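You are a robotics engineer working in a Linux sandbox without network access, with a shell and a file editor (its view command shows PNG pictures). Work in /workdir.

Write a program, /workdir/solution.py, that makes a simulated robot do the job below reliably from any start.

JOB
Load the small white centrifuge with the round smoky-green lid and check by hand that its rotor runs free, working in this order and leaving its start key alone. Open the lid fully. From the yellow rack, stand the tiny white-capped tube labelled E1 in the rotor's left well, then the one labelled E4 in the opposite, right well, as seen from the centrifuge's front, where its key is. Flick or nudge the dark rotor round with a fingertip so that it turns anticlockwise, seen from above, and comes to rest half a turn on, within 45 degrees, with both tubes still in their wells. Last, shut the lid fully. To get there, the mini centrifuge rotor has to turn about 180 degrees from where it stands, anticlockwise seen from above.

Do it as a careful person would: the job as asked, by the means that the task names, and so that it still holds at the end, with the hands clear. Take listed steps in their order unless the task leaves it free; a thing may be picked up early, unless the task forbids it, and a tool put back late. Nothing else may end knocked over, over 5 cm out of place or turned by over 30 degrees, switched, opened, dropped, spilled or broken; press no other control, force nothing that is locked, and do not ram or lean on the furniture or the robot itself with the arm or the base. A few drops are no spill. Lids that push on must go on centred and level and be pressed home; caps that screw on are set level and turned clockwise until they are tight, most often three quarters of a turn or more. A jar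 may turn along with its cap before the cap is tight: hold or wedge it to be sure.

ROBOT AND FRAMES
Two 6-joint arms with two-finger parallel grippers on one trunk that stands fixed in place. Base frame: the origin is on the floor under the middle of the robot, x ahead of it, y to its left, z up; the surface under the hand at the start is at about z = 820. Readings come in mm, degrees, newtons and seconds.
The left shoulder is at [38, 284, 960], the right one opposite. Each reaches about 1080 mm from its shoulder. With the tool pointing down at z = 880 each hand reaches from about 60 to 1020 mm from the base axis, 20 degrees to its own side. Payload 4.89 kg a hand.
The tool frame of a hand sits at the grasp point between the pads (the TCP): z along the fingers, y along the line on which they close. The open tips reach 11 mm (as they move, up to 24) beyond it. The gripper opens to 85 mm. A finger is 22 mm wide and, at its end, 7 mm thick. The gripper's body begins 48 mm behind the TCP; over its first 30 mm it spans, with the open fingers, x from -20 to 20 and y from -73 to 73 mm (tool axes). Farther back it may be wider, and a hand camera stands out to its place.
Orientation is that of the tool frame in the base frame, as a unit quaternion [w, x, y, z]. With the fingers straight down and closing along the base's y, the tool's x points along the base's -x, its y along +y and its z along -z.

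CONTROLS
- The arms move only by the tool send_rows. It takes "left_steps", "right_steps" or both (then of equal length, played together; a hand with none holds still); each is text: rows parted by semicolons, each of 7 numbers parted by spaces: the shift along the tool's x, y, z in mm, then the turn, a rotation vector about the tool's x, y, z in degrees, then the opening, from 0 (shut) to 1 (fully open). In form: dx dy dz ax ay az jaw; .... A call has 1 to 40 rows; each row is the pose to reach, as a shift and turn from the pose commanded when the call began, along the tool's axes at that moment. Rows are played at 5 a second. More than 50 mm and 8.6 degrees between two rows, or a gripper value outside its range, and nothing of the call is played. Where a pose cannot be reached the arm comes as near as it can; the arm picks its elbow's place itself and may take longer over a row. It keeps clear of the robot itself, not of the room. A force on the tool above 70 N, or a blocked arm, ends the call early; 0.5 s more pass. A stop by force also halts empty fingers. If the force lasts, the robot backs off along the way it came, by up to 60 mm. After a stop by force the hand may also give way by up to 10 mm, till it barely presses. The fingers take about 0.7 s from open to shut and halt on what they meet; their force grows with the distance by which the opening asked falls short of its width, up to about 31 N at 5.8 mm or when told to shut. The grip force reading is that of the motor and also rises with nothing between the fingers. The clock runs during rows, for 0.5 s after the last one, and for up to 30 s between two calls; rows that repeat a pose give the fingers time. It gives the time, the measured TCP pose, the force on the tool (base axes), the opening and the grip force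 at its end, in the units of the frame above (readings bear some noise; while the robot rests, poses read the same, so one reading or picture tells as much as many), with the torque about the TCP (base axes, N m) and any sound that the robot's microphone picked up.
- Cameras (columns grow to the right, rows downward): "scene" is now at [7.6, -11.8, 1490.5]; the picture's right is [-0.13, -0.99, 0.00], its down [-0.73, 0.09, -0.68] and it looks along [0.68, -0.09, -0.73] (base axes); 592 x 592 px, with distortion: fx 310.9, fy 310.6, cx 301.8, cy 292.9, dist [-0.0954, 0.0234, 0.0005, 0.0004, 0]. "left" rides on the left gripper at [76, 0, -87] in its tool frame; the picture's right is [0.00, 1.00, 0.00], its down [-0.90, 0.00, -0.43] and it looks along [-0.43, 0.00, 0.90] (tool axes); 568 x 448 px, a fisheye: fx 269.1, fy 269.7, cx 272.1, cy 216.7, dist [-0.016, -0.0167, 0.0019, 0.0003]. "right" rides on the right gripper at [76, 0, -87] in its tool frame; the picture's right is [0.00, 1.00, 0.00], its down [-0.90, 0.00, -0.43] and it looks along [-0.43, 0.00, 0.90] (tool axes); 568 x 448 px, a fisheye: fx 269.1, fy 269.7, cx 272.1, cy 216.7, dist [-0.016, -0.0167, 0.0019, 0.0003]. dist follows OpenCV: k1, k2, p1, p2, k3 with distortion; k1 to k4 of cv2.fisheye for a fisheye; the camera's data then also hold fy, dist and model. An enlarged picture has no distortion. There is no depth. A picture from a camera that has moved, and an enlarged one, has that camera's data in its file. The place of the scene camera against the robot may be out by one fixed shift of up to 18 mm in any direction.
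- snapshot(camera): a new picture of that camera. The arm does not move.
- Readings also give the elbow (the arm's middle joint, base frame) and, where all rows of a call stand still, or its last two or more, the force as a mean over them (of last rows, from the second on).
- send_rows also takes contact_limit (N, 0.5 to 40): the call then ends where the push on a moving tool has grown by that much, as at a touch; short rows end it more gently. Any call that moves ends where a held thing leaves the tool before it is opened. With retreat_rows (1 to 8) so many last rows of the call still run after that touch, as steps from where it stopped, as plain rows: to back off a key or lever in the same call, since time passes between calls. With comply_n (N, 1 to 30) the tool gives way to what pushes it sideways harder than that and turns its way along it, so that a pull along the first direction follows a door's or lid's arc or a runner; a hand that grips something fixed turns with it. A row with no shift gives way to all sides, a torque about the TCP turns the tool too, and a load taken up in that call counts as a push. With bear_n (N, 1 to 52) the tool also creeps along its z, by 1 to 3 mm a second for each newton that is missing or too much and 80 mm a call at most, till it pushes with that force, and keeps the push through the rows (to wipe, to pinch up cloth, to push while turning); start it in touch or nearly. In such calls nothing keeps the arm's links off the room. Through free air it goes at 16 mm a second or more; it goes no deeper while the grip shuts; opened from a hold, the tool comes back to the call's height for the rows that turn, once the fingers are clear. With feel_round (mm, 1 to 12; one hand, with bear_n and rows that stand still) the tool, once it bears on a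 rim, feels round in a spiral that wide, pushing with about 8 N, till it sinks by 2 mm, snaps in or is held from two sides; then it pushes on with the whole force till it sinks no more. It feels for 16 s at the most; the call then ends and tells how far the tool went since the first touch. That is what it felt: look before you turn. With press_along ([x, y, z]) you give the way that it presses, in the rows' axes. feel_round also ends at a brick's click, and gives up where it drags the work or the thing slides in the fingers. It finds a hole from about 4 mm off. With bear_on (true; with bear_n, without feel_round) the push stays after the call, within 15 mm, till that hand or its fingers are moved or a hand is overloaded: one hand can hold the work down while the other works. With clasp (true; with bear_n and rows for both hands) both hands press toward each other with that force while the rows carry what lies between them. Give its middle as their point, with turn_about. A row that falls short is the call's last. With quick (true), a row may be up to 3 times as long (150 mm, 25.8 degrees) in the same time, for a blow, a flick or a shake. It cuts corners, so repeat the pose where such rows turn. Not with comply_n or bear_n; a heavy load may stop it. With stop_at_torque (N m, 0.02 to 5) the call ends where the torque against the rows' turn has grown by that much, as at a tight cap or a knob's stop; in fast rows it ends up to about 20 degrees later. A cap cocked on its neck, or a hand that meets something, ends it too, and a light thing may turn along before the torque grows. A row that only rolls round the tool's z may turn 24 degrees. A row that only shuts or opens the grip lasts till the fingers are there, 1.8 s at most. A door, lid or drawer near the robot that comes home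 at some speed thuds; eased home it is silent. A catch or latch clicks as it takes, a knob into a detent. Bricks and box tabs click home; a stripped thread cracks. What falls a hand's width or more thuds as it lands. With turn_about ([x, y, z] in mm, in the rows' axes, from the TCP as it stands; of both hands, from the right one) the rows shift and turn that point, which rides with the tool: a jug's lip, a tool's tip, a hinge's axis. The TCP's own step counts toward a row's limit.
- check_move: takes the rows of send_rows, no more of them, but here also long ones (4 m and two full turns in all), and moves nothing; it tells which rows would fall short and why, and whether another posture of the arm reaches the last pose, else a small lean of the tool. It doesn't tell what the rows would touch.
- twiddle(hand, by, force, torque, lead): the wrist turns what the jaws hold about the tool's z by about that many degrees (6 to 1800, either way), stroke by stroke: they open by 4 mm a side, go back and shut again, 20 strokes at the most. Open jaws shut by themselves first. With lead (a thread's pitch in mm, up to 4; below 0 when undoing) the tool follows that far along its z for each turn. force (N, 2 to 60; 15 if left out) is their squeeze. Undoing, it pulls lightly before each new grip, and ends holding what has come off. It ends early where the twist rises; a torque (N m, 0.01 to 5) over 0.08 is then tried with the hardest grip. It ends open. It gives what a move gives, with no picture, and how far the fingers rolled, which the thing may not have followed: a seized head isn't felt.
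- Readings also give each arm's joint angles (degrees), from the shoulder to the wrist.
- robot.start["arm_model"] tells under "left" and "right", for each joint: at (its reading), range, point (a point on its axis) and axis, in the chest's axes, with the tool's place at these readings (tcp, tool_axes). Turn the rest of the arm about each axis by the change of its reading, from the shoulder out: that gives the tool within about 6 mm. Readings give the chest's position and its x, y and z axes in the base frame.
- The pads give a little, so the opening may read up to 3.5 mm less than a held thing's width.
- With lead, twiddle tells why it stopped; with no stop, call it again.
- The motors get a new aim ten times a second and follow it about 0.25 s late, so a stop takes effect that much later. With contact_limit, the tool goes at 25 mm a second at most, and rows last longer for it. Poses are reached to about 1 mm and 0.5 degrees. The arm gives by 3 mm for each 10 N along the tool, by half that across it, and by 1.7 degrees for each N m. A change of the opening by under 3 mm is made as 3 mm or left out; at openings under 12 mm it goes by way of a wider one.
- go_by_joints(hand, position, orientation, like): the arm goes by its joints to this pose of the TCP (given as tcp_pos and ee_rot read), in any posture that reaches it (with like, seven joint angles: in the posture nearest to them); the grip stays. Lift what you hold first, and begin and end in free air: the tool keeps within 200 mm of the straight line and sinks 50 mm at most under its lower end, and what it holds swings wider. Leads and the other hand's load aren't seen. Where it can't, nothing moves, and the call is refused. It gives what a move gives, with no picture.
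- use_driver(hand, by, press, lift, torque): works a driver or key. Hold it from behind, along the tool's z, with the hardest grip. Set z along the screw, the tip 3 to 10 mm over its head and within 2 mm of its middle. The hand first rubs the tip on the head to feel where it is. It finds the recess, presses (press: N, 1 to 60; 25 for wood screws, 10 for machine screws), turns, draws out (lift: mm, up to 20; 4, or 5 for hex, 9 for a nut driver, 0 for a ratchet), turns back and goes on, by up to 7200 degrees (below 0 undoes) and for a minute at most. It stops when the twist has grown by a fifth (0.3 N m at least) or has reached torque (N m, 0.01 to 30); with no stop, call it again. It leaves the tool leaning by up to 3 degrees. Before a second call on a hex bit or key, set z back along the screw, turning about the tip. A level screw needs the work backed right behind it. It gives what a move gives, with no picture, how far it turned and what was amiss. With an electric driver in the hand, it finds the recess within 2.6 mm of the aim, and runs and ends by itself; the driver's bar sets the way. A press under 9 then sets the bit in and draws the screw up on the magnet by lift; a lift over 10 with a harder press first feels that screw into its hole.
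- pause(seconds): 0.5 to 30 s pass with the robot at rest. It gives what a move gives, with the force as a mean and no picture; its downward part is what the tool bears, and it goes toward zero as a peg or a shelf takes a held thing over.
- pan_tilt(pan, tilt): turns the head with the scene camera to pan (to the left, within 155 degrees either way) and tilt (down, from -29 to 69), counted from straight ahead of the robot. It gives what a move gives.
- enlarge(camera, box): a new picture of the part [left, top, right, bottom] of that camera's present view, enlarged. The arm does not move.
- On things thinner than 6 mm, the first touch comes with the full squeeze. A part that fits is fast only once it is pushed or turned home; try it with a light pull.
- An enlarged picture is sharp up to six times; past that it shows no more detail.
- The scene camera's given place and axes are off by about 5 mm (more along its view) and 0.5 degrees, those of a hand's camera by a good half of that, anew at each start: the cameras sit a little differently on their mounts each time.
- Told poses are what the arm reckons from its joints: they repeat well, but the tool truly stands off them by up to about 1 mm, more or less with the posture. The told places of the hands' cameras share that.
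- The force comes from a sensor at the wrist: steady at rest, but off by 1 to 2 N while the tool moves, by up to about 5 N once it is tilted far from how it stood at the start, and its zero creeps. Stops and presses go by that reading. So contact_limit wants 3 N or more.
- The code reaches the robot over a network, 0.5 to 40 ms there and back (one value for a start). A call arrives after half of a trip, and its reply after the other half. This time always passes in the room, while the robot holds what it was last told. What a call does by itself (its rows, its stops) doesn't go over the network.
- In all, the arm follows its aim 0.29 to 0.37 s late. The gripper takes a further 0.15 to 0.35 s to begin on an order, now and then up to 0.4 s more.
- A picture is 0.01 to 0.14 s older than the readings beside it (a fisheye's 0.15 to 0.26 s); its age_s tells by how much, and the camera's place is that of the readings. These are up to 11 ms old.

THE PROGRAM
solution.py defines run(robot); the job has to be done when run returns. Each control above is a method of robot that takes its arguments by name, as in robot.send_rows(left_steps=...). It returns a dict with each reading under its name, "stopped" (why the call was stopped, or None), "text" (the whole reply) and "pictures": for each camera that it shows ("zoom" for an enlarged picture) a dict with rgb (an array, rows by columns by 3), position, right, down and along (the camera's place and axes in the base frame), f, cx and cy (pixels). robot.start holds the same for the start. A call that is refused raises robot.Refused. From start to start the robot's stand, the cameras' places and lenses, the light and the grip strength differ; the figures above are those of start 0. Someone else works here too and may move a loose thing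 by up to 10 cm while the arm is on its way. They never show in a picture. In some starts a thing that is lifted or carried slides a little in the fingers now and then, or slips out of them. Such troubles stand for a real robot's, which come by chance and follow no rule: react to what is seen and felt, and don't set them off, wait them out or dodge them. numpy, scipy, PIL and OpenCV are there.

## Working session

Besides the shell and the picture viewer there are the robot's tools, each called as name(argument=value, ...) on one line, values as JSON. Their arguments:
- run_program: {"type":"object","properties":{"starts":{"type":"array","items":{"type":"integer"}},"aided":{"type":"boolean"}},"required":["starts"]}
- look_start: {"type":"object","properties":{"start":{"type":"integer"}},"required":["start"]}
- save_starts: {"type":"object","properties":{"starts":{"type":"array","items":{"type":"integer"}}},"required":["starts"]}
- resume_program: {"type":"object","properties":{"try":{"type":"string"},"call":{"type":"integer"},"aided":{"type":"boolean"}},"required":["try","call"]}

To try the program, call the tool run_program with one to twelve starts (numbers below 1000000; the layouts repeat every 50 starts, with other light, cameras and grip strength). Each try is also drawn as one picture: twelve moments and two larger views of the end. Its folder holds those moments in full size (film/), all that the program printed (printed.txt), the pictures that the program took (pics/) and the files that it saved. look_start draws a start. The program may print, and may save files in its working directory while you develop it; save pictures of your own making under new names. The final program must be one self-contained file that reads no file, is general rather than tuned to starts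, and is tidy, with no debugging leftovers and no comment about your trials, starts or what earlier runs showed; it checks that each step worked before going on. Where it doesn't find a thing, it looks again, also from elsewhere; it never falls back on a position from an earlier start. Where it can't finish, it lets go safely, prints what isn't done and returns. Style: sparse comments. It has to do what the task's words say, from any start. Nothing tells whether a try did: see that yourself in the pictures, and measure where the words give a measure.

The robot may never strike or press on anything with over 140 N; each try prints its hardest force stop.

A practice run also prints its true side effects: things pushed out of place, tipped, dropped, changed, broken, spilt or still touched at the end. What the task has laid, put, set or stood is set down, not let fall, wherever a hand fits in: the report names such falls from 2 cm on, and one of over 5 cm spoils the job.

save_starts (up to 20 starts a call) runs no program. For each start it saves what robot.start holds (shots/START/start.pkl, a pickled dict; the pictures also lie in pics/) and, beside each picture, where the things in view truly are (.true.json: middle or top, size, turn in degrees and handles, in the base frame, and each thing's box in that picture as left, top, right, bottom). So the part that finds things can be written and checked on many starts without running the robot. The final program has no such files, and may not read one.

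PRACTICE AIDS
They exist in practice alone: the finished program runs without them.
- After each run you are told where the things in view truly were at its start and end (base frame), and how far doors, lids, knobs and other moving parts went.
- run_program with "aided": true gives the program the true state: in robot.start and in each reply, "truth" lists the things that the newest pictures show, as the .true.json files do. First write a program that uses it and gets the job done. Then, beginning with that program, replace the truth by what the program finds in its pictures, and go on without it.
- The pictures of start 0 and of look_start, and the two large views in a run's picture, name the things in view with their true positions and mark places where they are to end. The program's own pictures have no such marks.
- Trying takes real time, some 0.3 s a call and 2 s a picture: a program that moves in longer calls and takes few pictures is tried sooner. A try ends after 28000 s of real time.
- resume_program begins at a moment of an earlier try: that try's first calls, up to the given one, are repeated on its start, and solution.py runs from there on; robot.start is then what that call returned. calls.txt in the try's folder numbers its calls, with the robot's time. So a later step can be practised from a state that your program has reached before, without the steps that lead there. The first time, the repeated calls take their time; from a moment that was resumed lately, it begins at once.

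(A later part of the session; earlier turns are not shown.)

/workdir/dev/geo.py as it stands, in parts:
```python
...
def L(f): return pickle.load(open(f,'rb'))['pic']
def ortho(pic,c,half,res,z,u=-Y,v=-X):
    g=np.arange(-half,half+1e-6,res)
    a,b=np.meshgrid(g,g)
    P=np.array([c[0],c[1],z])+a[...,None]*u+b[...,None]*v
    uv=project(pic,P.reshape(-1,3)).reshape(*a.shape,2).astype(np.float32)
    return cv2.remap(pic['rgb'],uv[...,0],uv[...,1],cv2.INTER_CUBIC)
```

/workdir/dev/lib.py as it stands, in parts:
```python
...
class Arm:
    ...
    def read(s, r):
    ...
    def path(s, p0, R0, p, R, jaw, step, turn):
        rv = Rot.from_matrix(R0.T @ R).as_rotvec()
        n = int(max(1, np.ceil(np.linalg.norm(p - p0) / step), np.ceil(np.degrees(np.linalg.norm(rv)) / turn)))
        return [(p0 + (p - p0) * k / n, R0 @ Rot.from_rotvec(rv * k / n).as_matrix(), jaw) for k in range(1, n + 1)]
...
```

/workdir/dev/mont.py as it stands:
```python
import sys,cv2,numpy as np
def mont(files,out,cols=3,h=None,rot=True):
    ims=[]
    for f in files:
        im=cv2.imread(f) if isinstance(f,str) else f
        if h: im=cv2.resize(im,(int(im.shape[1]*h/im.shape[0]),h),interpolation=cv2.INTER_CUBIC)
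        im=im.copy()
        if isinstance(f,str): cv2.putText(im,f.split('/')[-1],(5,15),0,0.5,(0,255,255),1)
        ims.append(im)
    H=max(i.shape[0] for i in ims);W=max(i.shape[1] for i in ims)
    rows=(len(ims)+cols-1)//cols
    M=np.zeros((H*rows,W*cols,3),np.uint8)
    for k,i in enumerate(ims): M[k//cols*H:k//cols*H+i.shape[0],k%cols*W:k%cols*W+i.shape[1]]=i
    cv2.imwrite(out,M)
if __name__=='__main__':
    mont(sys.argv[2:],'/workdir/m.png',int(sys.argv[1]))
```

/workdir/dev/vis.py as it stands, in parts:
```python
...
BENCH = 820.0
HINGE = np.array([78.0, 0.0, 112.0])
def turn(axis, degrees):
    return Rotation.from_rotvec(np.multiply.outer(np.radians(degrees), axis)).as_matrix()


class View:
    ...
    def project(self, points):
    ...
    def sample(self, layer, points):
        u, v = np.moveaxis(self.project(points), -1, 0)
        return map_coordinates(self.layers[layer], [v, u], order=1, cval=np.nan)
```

View /workdir/m.png

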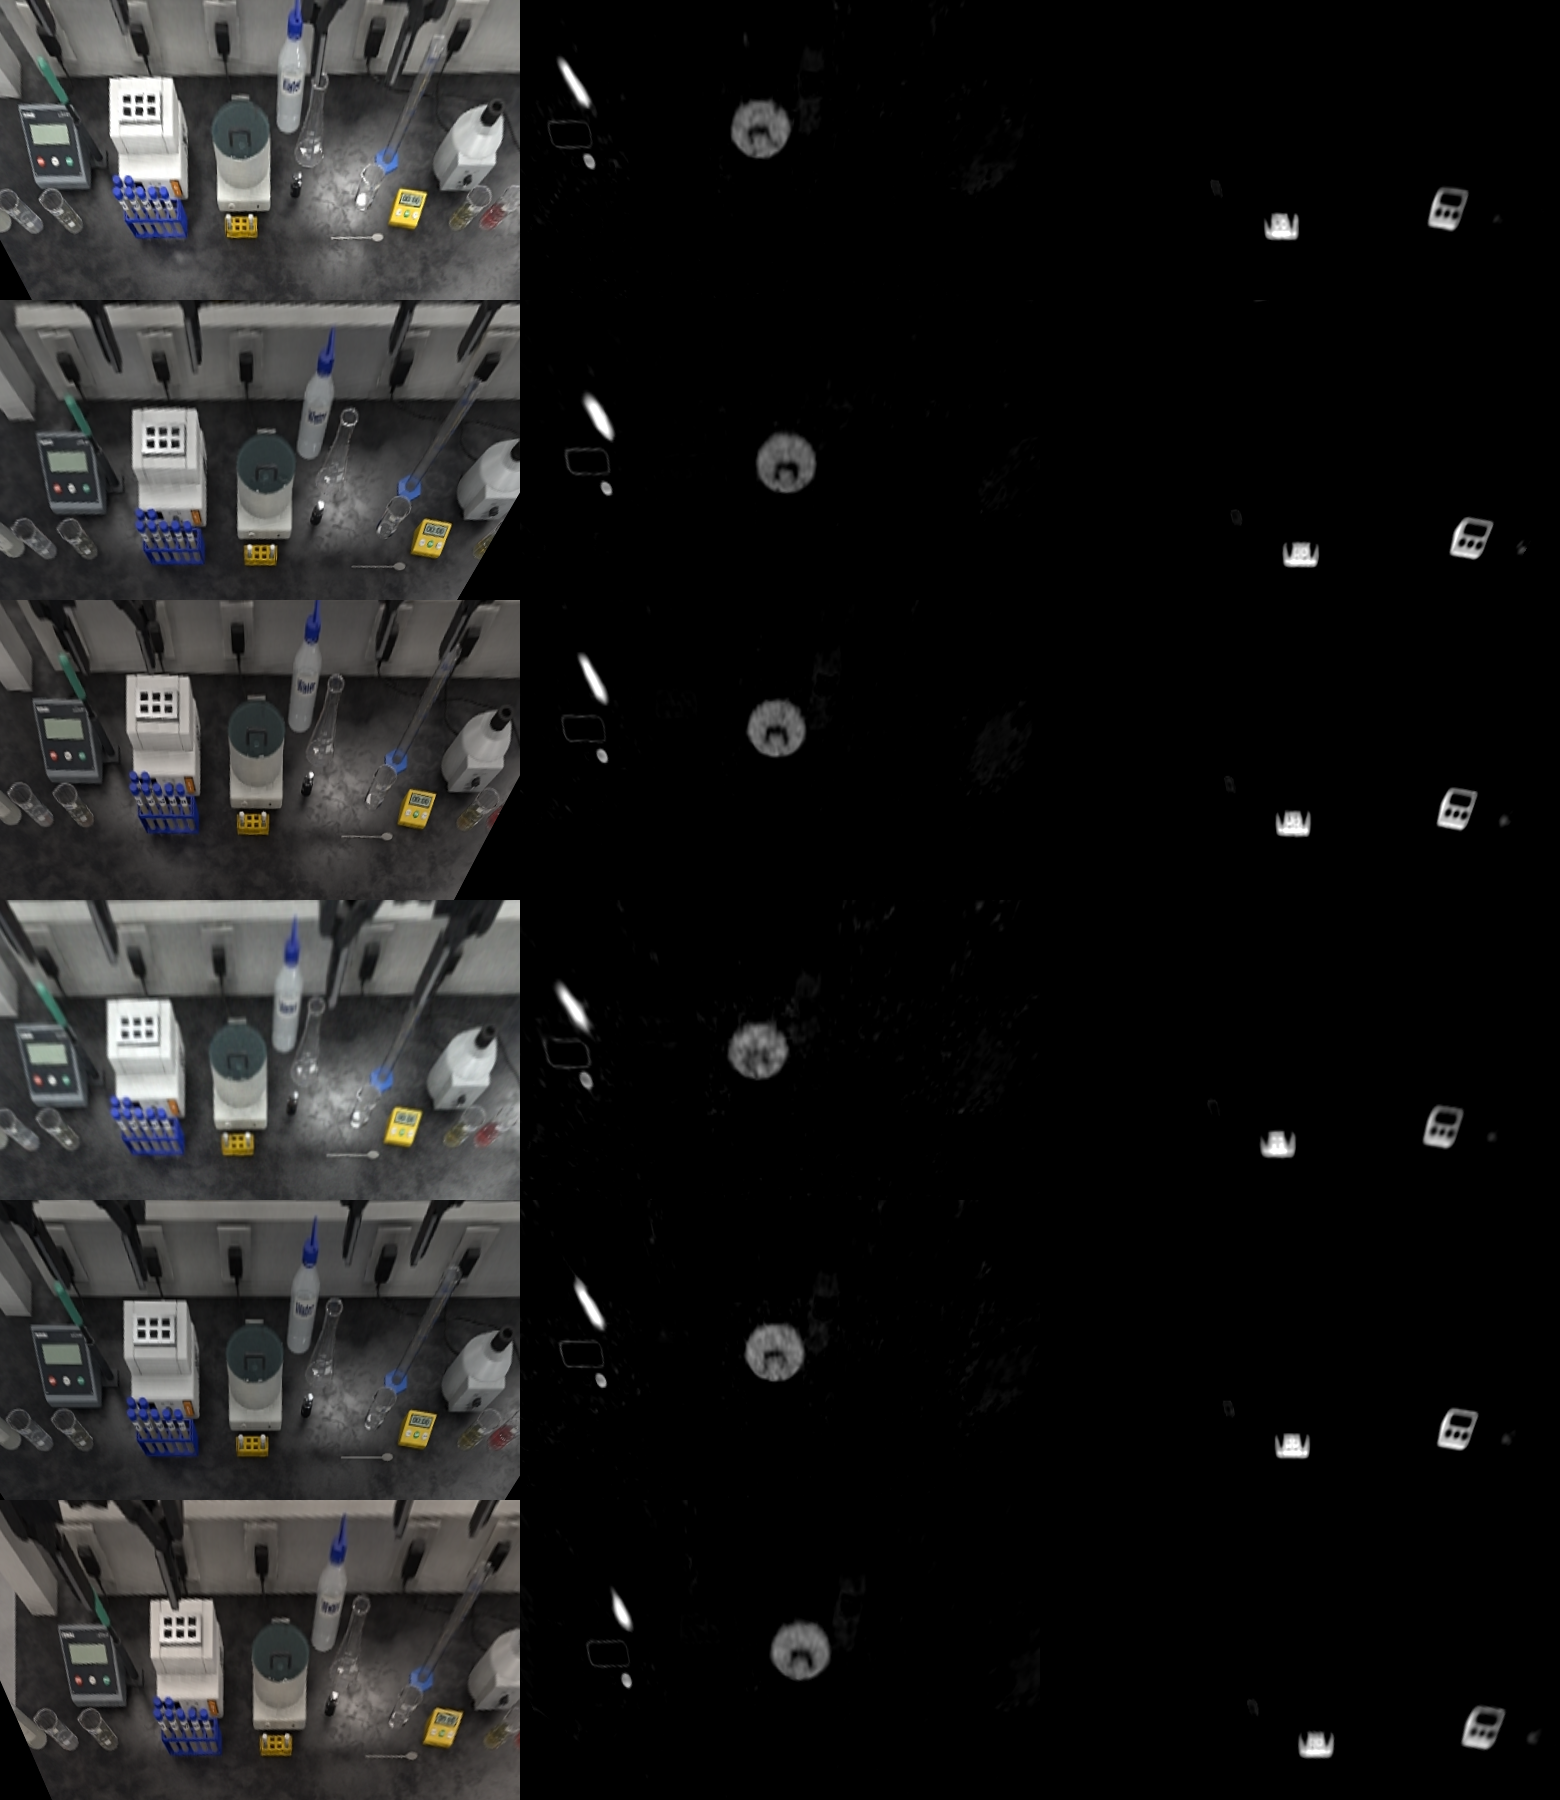

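```bash
cd /workdir/dev; cat > t2.py <<'E'
from geo import *
from mont import mont
def o(f,c,half,z,res):
    im=ortho(L(f),c,half,res,z)[...,::-1].copy()
    im=(255*(im/255.)**0.7).astype(np.uint8)
    n=im.shape[0]
    st=10 if half<70 else 25
    for k in np.arange(-(half//st)*st,half+1,st):
        p=int(round((k+half)/res))
        cv2.line(im,(p,0),(p,8),(0,0,255));cv2.line(im,(0,p),(8,p),(0,0,255))
        cv2.putText(im,str(int(-k)),(p-8,20),0,.35,(0,255,255));cv2.putText(im,str(int(-k)),(10,p+4),0,.35,(0,255,255))
    return im
d='../runs/012_start3/'
mont([o(d+'rack2.pkl',(570,60),55,842,.16),o(d+'rack0.pkl',(570,60),55,842,.16),o(d+'shut0.pkl',(715,50),110,860,.32),o(d+'shut1.pkl',(715,50),110,935,.32),o(d+'rotor2.pkl',(715,50),55,894,.16),o(d+'cap0.pkl',(560,91),22,875,.064)],'/workdir/m.png',3)
E
python t2.py
```

```text
(no output)
```

View /workdir/m.png

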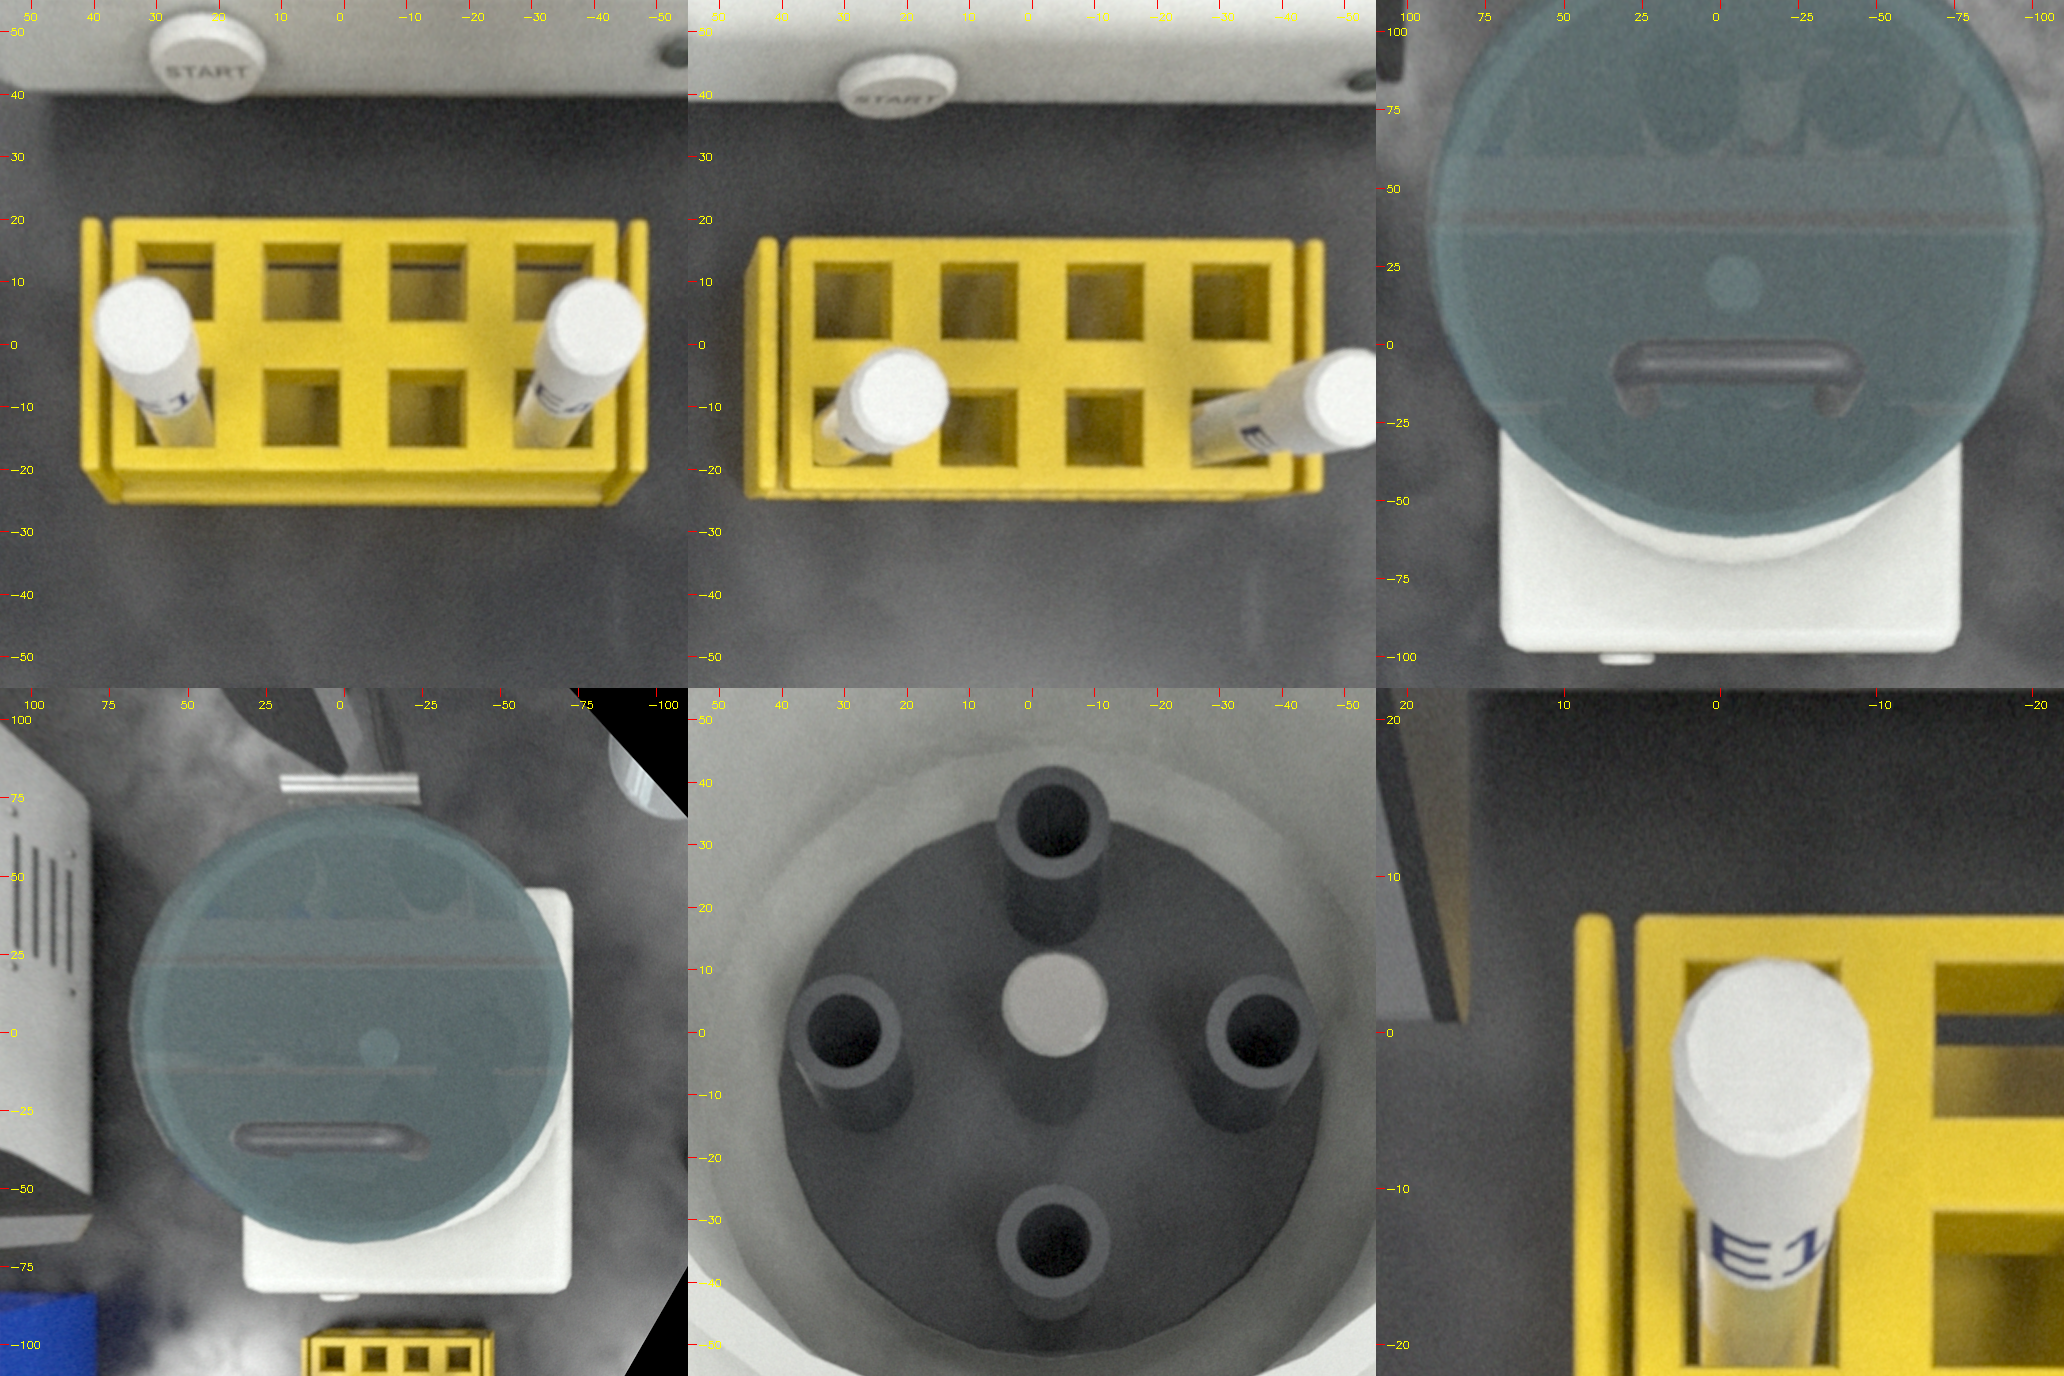

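```bash
cd /workdir/dev; cat >> vis.py <<'E'

    def contrast(self, edge, place, gap):
        """How much brighter (-1 to 1) the inner side of each edge point is than its outer side."""
        points, normals, layer, scale = edge
        inner, outer = (self.sample(layer, place(points + side * gap * normals)) for side in (-1, 1))
        return np.nan_to_num(np.tanh((inner - outer) / scale))

    def score(self, edges, place, gap):
        return np.concatenate([self.contrast(edge, place, gap) for edge in edges], -1).mean(-1)


def circle(centre, radius, count, layer, scale, span=(0, 360)):
    normals = turn(Z, np.linspace(*span, count, endpoint=False) + np.diff(span) / count / 2) @ X
    return np.add(centre, radius * normals), normals, layer, scale


def lines(ends, count, layer, scale):
    """Straight edges, each with its inner side on the left."""
    points = np.concatenate([np.linspace(a, b, count) for a, b in ends])
    normals = np.repeat([np.cross(np.subtract(b, a), Z) for a, b in ends], count, 0)
    return points, normals / np.linalg.norm(normals, axis=1)[:, None], layer, scale


def box(centre, half_x, half_y, count, layer, scale):
    corners = np.add(centre, np.array([[1, -1, 0], [1, 1, 0], [-1, 1, 0], [-1, -1, 0]]) * [half_x, half_y, 0])
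    sides = zip(corners, np.roll(corners, -1, 0))
    return lines([(0.9 * a + 0.1 * b, 0.1 * a + 0.9 * b) for a, b in sides], count, layer, scale)


def placed(poses):
    """Maps points of a thing to the base frame, for poses (x, y, z, yaw)."""
    poses = np.asarray(poses, float)
    spin = np.swapaxes(turn(Z, poses[..., 3]), -1, -2)
    return lambda points: points @ spin + poses[..., None, :3]


def grid(centre, *offsets):
    return np.add(centre, np.stack(np.meshgrid(*offsets, indexing='ij'), -1).reshape(-1, len(offsets)))


def spread(half, step):
    return np.arange(-half, half + step / 2, step)


def best(view, edges, poses, gap, placing=placed):
    scores = np.concatenate([view.score(edges, placing(part), gap)
                             for part in np.array_split(poses, len(poses) // 2000 + 1)])
    return poses[scores.argmax()], scores.max()


def refine(view, edges, pose, gaps, rates, placing=placed):
    """Climbs to the best pose while the gap across the edges narrows."""
    moves = grid(0, *[[0, -rate, rate] if rate else [0] for rate in rates])
    for gap in gaps:
        for step in (gap / 2, gap / 5):
            for _ in range(12):
                before = pose
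                pose, score = best(view, edges, pose + step * moves, gap, placing)
                if np.array_equal(pose, before):
                    break
    return pose, score


LID = [circle([-4, 0, 116], 71, 72, 'teal', 0.1)]
BODY = [lines([([-100, 65, 38], [-100, -65, 38])], 36, 'light', 0.6),
        lines([([-90, -75, 38], [-30, -75, 38]), ([-30, 75, 38], [-90, 75, 38])], 12, 'light', 0.6),
        box(HINGE, 3, 22, 4, 'light', 0.6)]
HOLES = grid(0, [-10.25, 10.25], [-30.75, -10.25, 10.25, 30.75], [22])
RACK_RIM = [box([0, 0, 20], 21, 45, 14, 'yellow', 0.6)]
RACK = [box(hole, 6.25, 6.25, 4, 'light', -0.4) for hole in HOLES]
CAP = [circle([0, 0, 0], 6.5, 48, 'white', 0.5)]
WELLS = turn(Z, [90, 270, 0, 180]) @ X * 34 + 74 * Z
ROTOR = [circle(well, 6, 28, 'light', -0.5) for well in WELLS] + [circle([0, 0, 81.5], 8, 28, 'light', 0.8)]


def fit_machine(view, near):
    pose, _ = best(view, LID, grid([*near[:2], BENCH, 0], spread(60, 4), spread(60, 4), [0], [0]), 5)
    lid = pose[:3] - 4 * X
    poses = np.array([[*(lid + turn(Z, yaw) @ X * 4), yaw] for yaw in spread(180, 2)])
    pose, _ = best(view, BODY, poses, 5)
    return refine(view, LID + BODY, pose, (5, 2.5, 1.2), (1, 1, 1.5, 0.7))


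def fit_rack(view, near):
    pose, _ = best(view, RACK_RIM, grid([*near[:2], BENCH, 0], spread(48, 4), spread(48, 4), [0], spread(90, 7.5)), 5)
    pose, _ = best(view, RACK, grid(pose, spread(8, 2), spread(8, 2), [0], spread(6, 3)), 2.5)
    return refine(view, RACK, pose, (2, 1, 0.5), (1, 1, 3, 1.5))


def fit_rotor(view, near):
    pose, _ = best(view, ROTOR, grid(near, spread(10, 2), spread(10, 2), [0], spread(45, 3)), 1.5)
    return refine(view, ROTOR, pose, (1.5, 0.8, 0.4), (1, 1, 3, 1.7))


def fit_cap(view, near, reach=5):
    pose, _ = best(view, CAP, grid([*near, 0], spread(reach, 1), spread(reach, 1), [0], [0]), 1.2)
    pose, score = refine(view, CAP, pose, (1.0, 0.5), (1, 1, 0, 0))
    return pose[:3], score
E
cat > t3.py <<'E'
from vis import *
import pickle,sys,time
np.set_printoptions(precision=2,suppress=True,linewidth=200)
def ld(f): return pickle.load(open(f,'rb'))
def T(d,n): return [t for t in d['truth'] if t['name']==n]
def calib(ds,fits):
    A=np.vstack([np.c_[np.eye(2),-d['R'][:2,:2]] for d in ds]);b=np.concatenate([f[:2] for f in fits])
    x,res,*_=np.linalg.lstsq(A,b,rcond=None);return x,np.abs(A@x-b).max()
for run in sys.argv[1:]:
    print(run)
    for name,fn,tn in(('shut',fit_machine,'mini centrifuge lid'),('rack',fit_rack,'micro tube rack'),('rotor',fit_rotor,'mini centrifuge rotor')):
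        ds=[ld(f'{run}/{name}{k}.pkl') for k in range(3)]
        c=np.array(T(ds[0],tn)[0]['centre'])+([4,0,0] if name=='shut' else 0)
        t0=time.time()
        out=[fn(View(d['pic']),[c[0]+5,c[1]-4,820,0]) for d in ds]
        x,r=calib(ds,[o[0] for o in out])
        print(' ',name,'err',x[:2]-c[:2],'off',x[2:],'res %.2f'%r,'z',np.array([o[0][2]-820 for o in out]),'yaw',np.array([o[0][3] for o in out]),'score',np.array([o[1] for o in out]),'%.1fs'%((time.time()-t0)/3))
E
python t3.py ../runs/012_start*
```

```text
../runs/012_start1
  shut err [1.38 1.16] off [-1.18  0.17] res 1.25 z [1.5  4.03 4.06] yaw [-0.1  -0.1  -0.52] score [0.66 0.61 0.58] 0.0s
  rack err [0.08 0.63] off [-1.54 -0.38] res 0.16 z [3.3  2.7  1.95] yaw [ 0.07 -0.3  -0.45] score [0.84 0.82 0.76] 0.1s
  rotor err [-0.06  1.31] off [-0.71 -0.49] res 0.11 z [2.94 2.37 2.13] yaw [-0.58 -0.49 -0.63] score [0.82 0.84 0.83] 0.1s
../runs/012_start2
  shut err [ 0.77 -0.54] off [ 0.01 -1.19] res 0.35 z [-1.94 -1.04 -1.58] yaw [-0.03  0.   -0.18] score [0.67 0.59 0.58] 0.0s
  rack err [-0.44 -0.26] off [ 0.38 -0.64] res 0.11 z [-3.15 -3.3  -3.75] yaw [ 0.15 -0.15  0.  ] score [0.83 0.82 0.76] 0.1s
  rotor err [-0.02 -0.06] off [ 0.7  -0.78] res 0.17 z [-3.24 -3.24 -3.45] yaw [0.14 0.27 0.24] score [0.81 0.84 0.82] 0.1s
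../runs/012_start3
  shut err [ 1.92 -0.67] off [1.36 2.8 ] res 0.26 z [-2.09 -0.83 -4.06] yaw [-0.35  0.1  -1.1 ] score [0.66 0.59 0.54] 0.0s
  rack err [-0.16  0.16] off [1.08 3.53] res 0.13 z [-3.   -2.55 -3.15] yaw [-0.15 -0.15 -0.15] score [0.79 0.77 0.73] 0.1s
  rotor err [-0.08 -0.05] off [1.49 3.42] res 0.00 z [-2.25 -2.91 -2.58] yaw [ 0.1  -0.14 -0.03] score [0.81 0.82 0.81] 0.1s
```

```bash
cd /workdir/dev; cat > t4.py <<'E'
from vis import *
import pickle,sys,time
from scipy.optimize import minimize
np.set_printoptions(precision=2,suppress=True,linewidth=200)
def ld(f): return pickle.load(open(f,'rb'))
def T(d,n): return [t for t in d['truth'] if t['name']==n]
OFF={'1':([-1.1,-.45,2.6],[0,.6]),'2':([.55,-.7,-3.3],[-.2,-.2]),'3':([1.3,3.45,-2.7],[-.1,0])}
for s,(off,e) in OFF.items():
    ds=[ld(f'../runs/012_start{s}/shut{k}.pkl') for k in range(3)]
    c=np.array(T(ds[0],'mini centrifuge lid')[0]['centre'])+[4,0,0];pose=[c[0]+e[0],c[1]+e[1],820,0]
    vs=[View(d['pic'],d['R']@np.array(off)) for d in ds]
    def opt(f,x0,gap):
        g=lambda x:-np.mean([v.score(f(x),placed(pose),gap) for v in vs])
        r=minimize(g,x0,method='Nelder-Mead',options=dict(initial_simplex=np.vstack([x0,x0+np.eye(len(x0))*1.5]),xatol=.02));return r.x,round(-r.fun,2)
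    print(s,'lid teal',opt(lambda x:[circle(x[:3],x[3],144,'teal',.1)],np.array([-3,0,116,71.]),1.2))
    print(s,'front',opt(lambda x:[lines([([x[0],65,x[1]],[x[0],-65,x[1]])],36,'light',.6)],np.array([-100,38.]),.8))
    print(s,'sides',opt(lambda x:[lines([([-90, -x[0], x[1]], [-30, -x[0], x[1]]), ([-30, x[0], x[1]], [-90, x[0], x[1]])], 12, 'light', 0.6)],np.array([75,38.]),.8))
    print(s,'hinge',opt(lambda x:[box([x[0],0,x[1]],x[2],x[3],6,'light',.6)],np.array([78,112,3,22.]),.8))
E
python t4.py
```

```text
1 lid teal (array([ -0.01,   0.06, 113.57,  71.33]), np.float64(0.81))
1 front (array([-100.25,   37.69]), np.float64(0.8))
1 sides (array([75.29, 37.54]), np.float64(0.74))
1 hinge (array([ 77.53, 114.26,   2.67,  22.19]), np.float64(0.78))
2 lid teal (array([  0.2 ,  -0.05, 113.34,  71.48]), np.float64(0.81))
2 front (array([-100.22,   37.55]), np.float64(0.77))
2 sides (array([75.36, 37.47]), np.float64(0.71))
2 hinge (array([ 77.65, 114.26,   2.89,  22.33]), np.float64(0.72))
3 lid teal (array([  0.42,  -0.2 , 113.81,  71.36]), np.float64(0.77))
3 front (array([-99.66,  39.36]), np.float64(0.69))
3 sides (array([75.46, 38.01]), np.float64(0.69))
3 hinge (array([ 77.01, 115.92,   3.04,  22.4 ]), np.float64(0.61))
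```

```bash
cd /workdir/dev; python - <<'E'
s=open('vis.py').read()
s=s.replace("circle([-4, 0, 116], 71, 72","circle([0, 0, 113.5], 71.4, 72").replace("box(HINGE, 3, 22, 4","box([77.5, 0, 114], 3, 22, 4")
s=s.replace("""    lid = pose[:3] - 4 * X
    poses = np.array([[*(lid + turn(Z, yaw) @ X * 4), yaw] for yaw in spread(180, 2)])
    pose, _ = best(view, BODY, poses, 5)
""","""    pose, _ = best(view, BODY, grid(pose, [0], [0], [0], spread(180, 2)), 5)
""")
s+='''

def lid_angle(view, machine):
    def hinged(angles):
        spin = np.swapaxes(turn(Y, angles[:, 0]), -1, -2)
        return lambda points: placed(machine)((points - HINGE) @ spin + HINGE)
    angle, _ = best(view, LID, grid(50, spread(54, 2)), 5, hinged)
    angle, score = refine(view, LID, angle, (3, 1.5), (0.5,), hinged)
    return angle[0], score
'''
open('vis.py','w').write(s)
E
python t3.py ../runs/012_start* | grep shut
cat > t5.py <<'E'
from vis import *
import pickle,sys,time
from mont import mont
np.set_printoptions(precision=2,suppress=True,linewidth=200)
def ld(f): return pickle.load(open(f,'rb'))
def T(d,n): return [t for t in d['truth'] if t['name']==n]
OFF={'1':([-1.1,-.45,2.6],[0,.6]),'2':([.55,-.7,-3.3],[-.2,-.2]),'3':([1.3,3.45,-2.7],[-.1,0])}
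ims=[]
for s,(off,e) in OFF.items():
    D=f'../runs/012_start{s}/'
    V=lambda d:View(d['pic'],d['R']@np.array(off))
    out=[]
    for n in 'pre handle crack half open hook0 half2 half3 end0 end'.split():
        d=ld(D+n+'.pkl');l=T(d,'mini centrifuge lid')[0];m=[l['pivot'][0]-78,l['pivot'][1],820,0]
        a,sc=lid_angle(V(d),m);out.append('%s %.1f/%.1f (%.2f)'%(n,a,l['now'],sc))
    print(s,'; '.join(out))
    for n in 'rack2 label cap0 cap1'.split():
        d=ld(D+n+'.pkl');v=V(d)
        for t in T(d,'micro tube'):
            c=np.array(t['centre'])
            if n[:3]=='cap' and np.linalg.norm(c[:2]-d['p'][:2])>10: continue
            p,sc=fit_cap(v,c+[2,-1,25]);print('   ',n,p[:2]-c[:2],'%.2f'%sc)
            if n!='rack2':
                az=np.degrees(np.arctan2(*(v.origin-p)[1::-1]))
                a,z=np.meshgrid(az+np.arange(-80,80.1,1),np.arange(866,846,-.1))
                P=np.stack([p[0]+5.3*np.cos(np.radians(a)),p[1]+5.3*np.sin(np.radians(a)),z],-1)
                im=np.nan_to_num(np.exp(v.sample('light',P)));ims.append(np.dstack([im*255/im.max()]*3).astype(np.uint8))
mont(ims,'/workdir/m.png',4,h=400)
E
python t5.py
```

```text
  shut err [-0.05  1.  ] off [-1.06 -0.  ] res 0.08 z [2.46 2.62 3.  ] yaw [-0.31 -0.08 -0.31] score [0.87 0.79 0.8 ] 0.0s
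  shut err [-0.05 -0.5 ] off [ 0.5  -1.06] res 0.31 z [-3.16 -3.15 -3.16] yaw [-0.14 -0.08 -0.14] score [0.86 0.79 0.78] 0.0s
  shut err [0.25 0.14] off [1.42 3.88] res 0.25 z [-1.95 -2.24 -2.77] yaw [-0.35 -0.08 -0.49] score [0.83 0.75 0.73] 0.0s
1 pre -1.9/-0.0 (0.41); handle -1.2/-0.0 (0.36); crack 10.5/11.2 (0.28); half 46.4/48.4 (0.49); open 100.3/100.0 (0.58); hook0 99.9/100.0 (0.50); half2 52.1/52.4 (0.12); half3 51.9/52.4 (0.32); end0 -1.0/-0.0 (0.36); end -0.5/-0.0 (0.82)
    rack2 [-0.2   0.25] 0.84
    rack2 [-0.6  0.8] 0.87
    label [-0.1  0.3] 0.62
    label [-0.5  1. ] 0.67
    cap0 [-0.3  0.5] 0.84
    cap1 [0.3  1.55] 0.84
2 pre -1.4/-0.0 (0.54); handle -0.5/-0.0 (0.36); crack 10.0/11.1 (0.23); half 45.8/48.7 (0.51); open 100.1/100.0 (0.57); hook0 99.2/100.0 (0.52); half2 52.1/52.2 (0.13); half3 50.8/52.2 (0.30); end0 -1.0/-0.0 (0.26); end -1.1/-0.0 (0.85)
    rack2 [-0.65 -0.65] 0.81
    rack2 [-0.7 -0.2] 0.84
    label [-0.7 -0.8] 0.59
    label [-1.   -0.25] 0.61
    cap0 [-0.25 -0.8 ] 0.83
    cap1 [-0.2   0.35] 0.83
3 pre -0.8/-0.0 (0.47); handle -0.4/-0.0 (0.29); crack 10.0/10.9 (0.20); half 52.5/49.2 (0.51); open 99.9/100.0 (0.55); hook0 98.6/100.0 (0.42); half2 52.5/52.4 (0.13); half3 51.3/52.4 (0.30); end0 -0.6/-0.0 (0.31); end -0.3/-0.0 (0.80)
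    rack2 [-0.4 -0.1] 0.78
    rack2 [-0.65  0.4 ] 0.80
    label [-0.8  -0.05] 0.52
    label [-1.1   0.55] 0.54
    cap0 [-0.75  0.  ] 0.83
    cap1 [-0.45  0.35] 0.83
```

View /workdir/m.png

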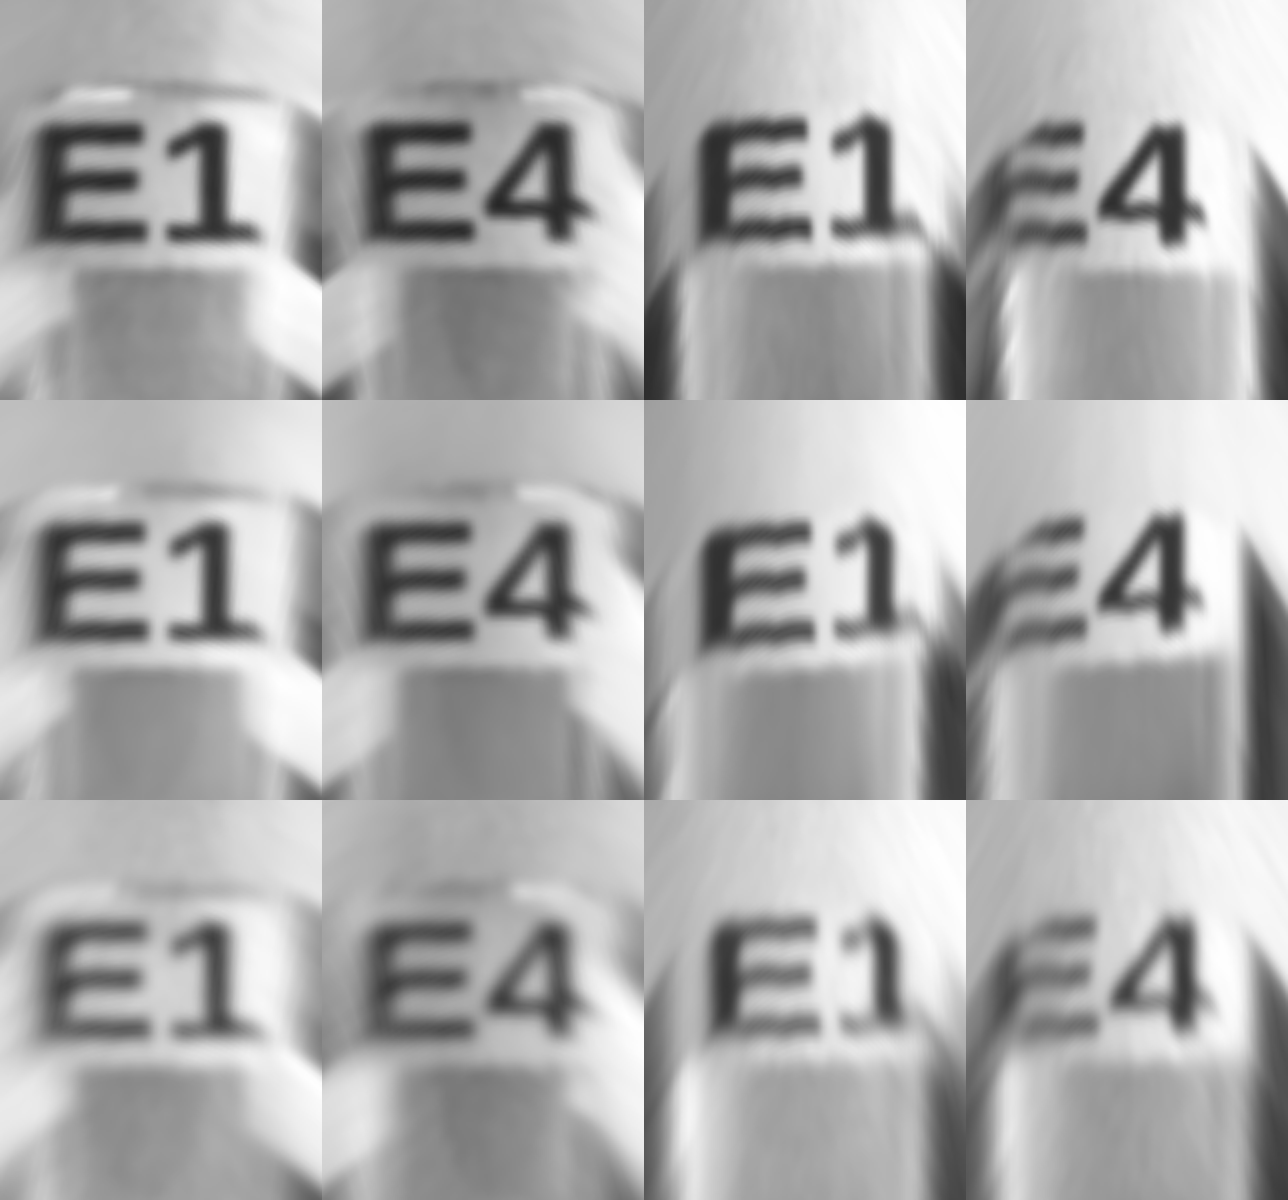

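```bash
cd /workdir/dev; cat >> vis.py <<'E'


LETTER = [[(50, 5), (7, 5), (7, 55), (50, 55)], [(7, 29), (47, 29)]]
LABELS = {'E1': LETTER + [[(68, 15), (88, 5), (88, 55)], [(67, 55), (105, 55)]],
          'E4': LETTER + [[(96, 55), (96, 5), (92, 5), (64, 43), (109, 43)]]}


def read_label(view, cap):
    """Unrolls the label under a cap and gives its likeness to each known text."""
    towards = np.degrees(np.arctan2(*(view.origin - cap)[1::-1]))
    ring = turn(Z, towards + spread(85, 1)) @ X * 5.3
    points = cap + ring + np.multiply.outer(np.arange(-10, -25, -0.1), Z)[:, None]
    strip = np.nan_to_num(np.exp(view.sample('light', points))).astype(np.float32)
    likeness = {}
    for text, strokes in LABELS.items():
        pattern = np.ones((76, 120), np.float32)
        cv2.polylines(pattern, [np.int32(stroke) + (4, 8) for stroke in strokes], False, 0, 10)
        pattern = cv2.GaussianBlur(pattern, (0, 0), 2.5)
        likeness[text] = cv2.matchTemplate(strip, pattern, cv2.TM_CCOEFF_NORMED).max()
    return likeness


def fit_foot(view, near, reach):
    """Finds the lower rim of a held tube, taking it to be at the height of near."""
    towards = np.degrees(np.arctan2(*(view.origin - near)[1::-1]))
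    rim = [circle([0, 0, 0], 5.1, 40, 'light', 0.3, (towards - 85, towards + 85))]
    pose, _ = best(view, rim, grid([*near, 0], spread(reach, 0.4), spread(2, 0.4), [0], [0]), 0.6)
    pose, score = refine(view, rim, pose, (0.4,), (1, 1, 0, 0))
    return pose[:3], score
E
cat > t6.py <<'E'
from vis import *
import pickle,sys,time,os
from mont import mont
np.set_printoptions(precision=2,suppress=True,linewidth=200)
def ld(f): return pickle.load(open(f,'rb'))
def T(d,n): return [t for t in d['truth'] if t['name']==n]
OFF={'1':([-.7,-.45,2.5],[0,.6]),'2':([.7,-.8,-3.3],[-.2,-.2]),'3':([1.5,3.45,-2.6],[-.1,0])}
ims=[]
for s,(off,e) in OFF.items():
    D=f'../runs/012_start{s}/'
    V=lambda d:View(d['pic'],d['R']@np.array(off))
    for n in 'label cap0 cap1 rack2'.split():
        d=ld(D+n+'.pkl');v=V(d)
        for t in T(d,'micro tube'):
            c=np.array(t['centre'])
            if n[:3]=='cap' and np.linalg.norm(c[:2]-d['p'][:2])>10: continue
            p,sc=fit_cap(v,c+[2,-1,24.7]);print(s,n,c[1],{k:round(float(x),2) for k,x in read_label(v,p).items()})
    for n in 'high0 hover0 miss0 high1 hover1'.split():
        if not os.path.exists(D+n+'.pkl'): continue
        d=ld(D+n+'.pkl');v=V(d)
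        near=d['p']+d['R']@[0,0,54.3]
        p,sc=fit_foot(v,near,8);print('   ',n,d['R'].T@(p-d['p']),'%.2f'%sc)
        im=v.picture['rgb'][...,::-1].copy();u=v.project(p).astype(int)
        im=(255*(im/255.)**.6).astype(np.uint8)
        for q in v.project(circle(p,5.1,24,'',0)[0]): cv2.circle(im,tuple(int(round(x)) for x in q),1,(0,0,255),-1)
        ims.append(cv2.getRectSubPix(im,(220,220),(float(u[0]),float(u[1]))))
mont(ims,'/workdir/m.png',5,h=360)
E
python t6.py
```

```text
1 label 41.0 {'E1': 0.89, 'E4': 0.6}
1 label -21.0 {'E1': 0.59, 'E4': 0.92}
1 cap0 41.0 {'E1': 0.86, 'E4': 0.61}
1 cap1 -25.0 {'E1': 0.56, 'E4': 0.82}
1 rack2 41.0 {'E1': 0.62, 'E4': 0.39}
1 rack2 -21.0 {'E1': 0.45, 'E4': 0.61}
    high0 [ 0.8  -0.08 54.3 ] 0.87
    hover0 [ 1.08  0.28 54.29] 0.96
    miss0 [ 0.4   0.48 54.3 ] 0.84
    high1 [ 0.2   0.28 54.3 ] 0.86
    hover1 [ 0.12  0.6  54.3 ] 1.00
2 label 41.0 {'E1': 0.9, 'E4': 0.63}
2 label -21.0 {'E1': 0.59, 'E4': 0.92}
2 cap0 41.0 {'E1': 0.8, 'E4': 0.61}
2 cap1 -20.0 {'E1': 0.51, 'E4': 0.77}
2 rack2 41.0 {'E1': 0.58, 'E4': 0.4}
2 rack2 -21.0 {'E1': 0.42, 'E4': 0.54}
    high0 [ 0.8  -0.72 54.3 ] 0.82
    hover0 [ 0.88 -0.69 54.29] 1.00
    high1 [ 1.88  0.21 54.3 ] 0.87
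    hover1 [ 1.92  0.13 54.3 ] 1.00
3 label 91.0 {'E1': 0.89, 'E4': 0.62}
3 label 29.0 {'E1': 0.58, 'E4': 0.87}
3 cap0 91.0 {'E1': 0.82, 'E4': 0.61}
3 cap1 29.0 {'E1': 0.53, 'E4': 0.78}
3 rack2 91.0 {'E1': 0.54, 'E4': 0.41}
3 rack2 29.0 {'E1': 0.41, 'E4': 0.44}
    high0 [ 0.8  -0.68 54.3 ] 0.86
    hover0 [ 1.48 -0.28 54.3 ] 1.00
    high1 [ 1.    0.68 54.3 ] 0.85
    hover1 [ 1.12  0.4  54.3 ] 0.99
```

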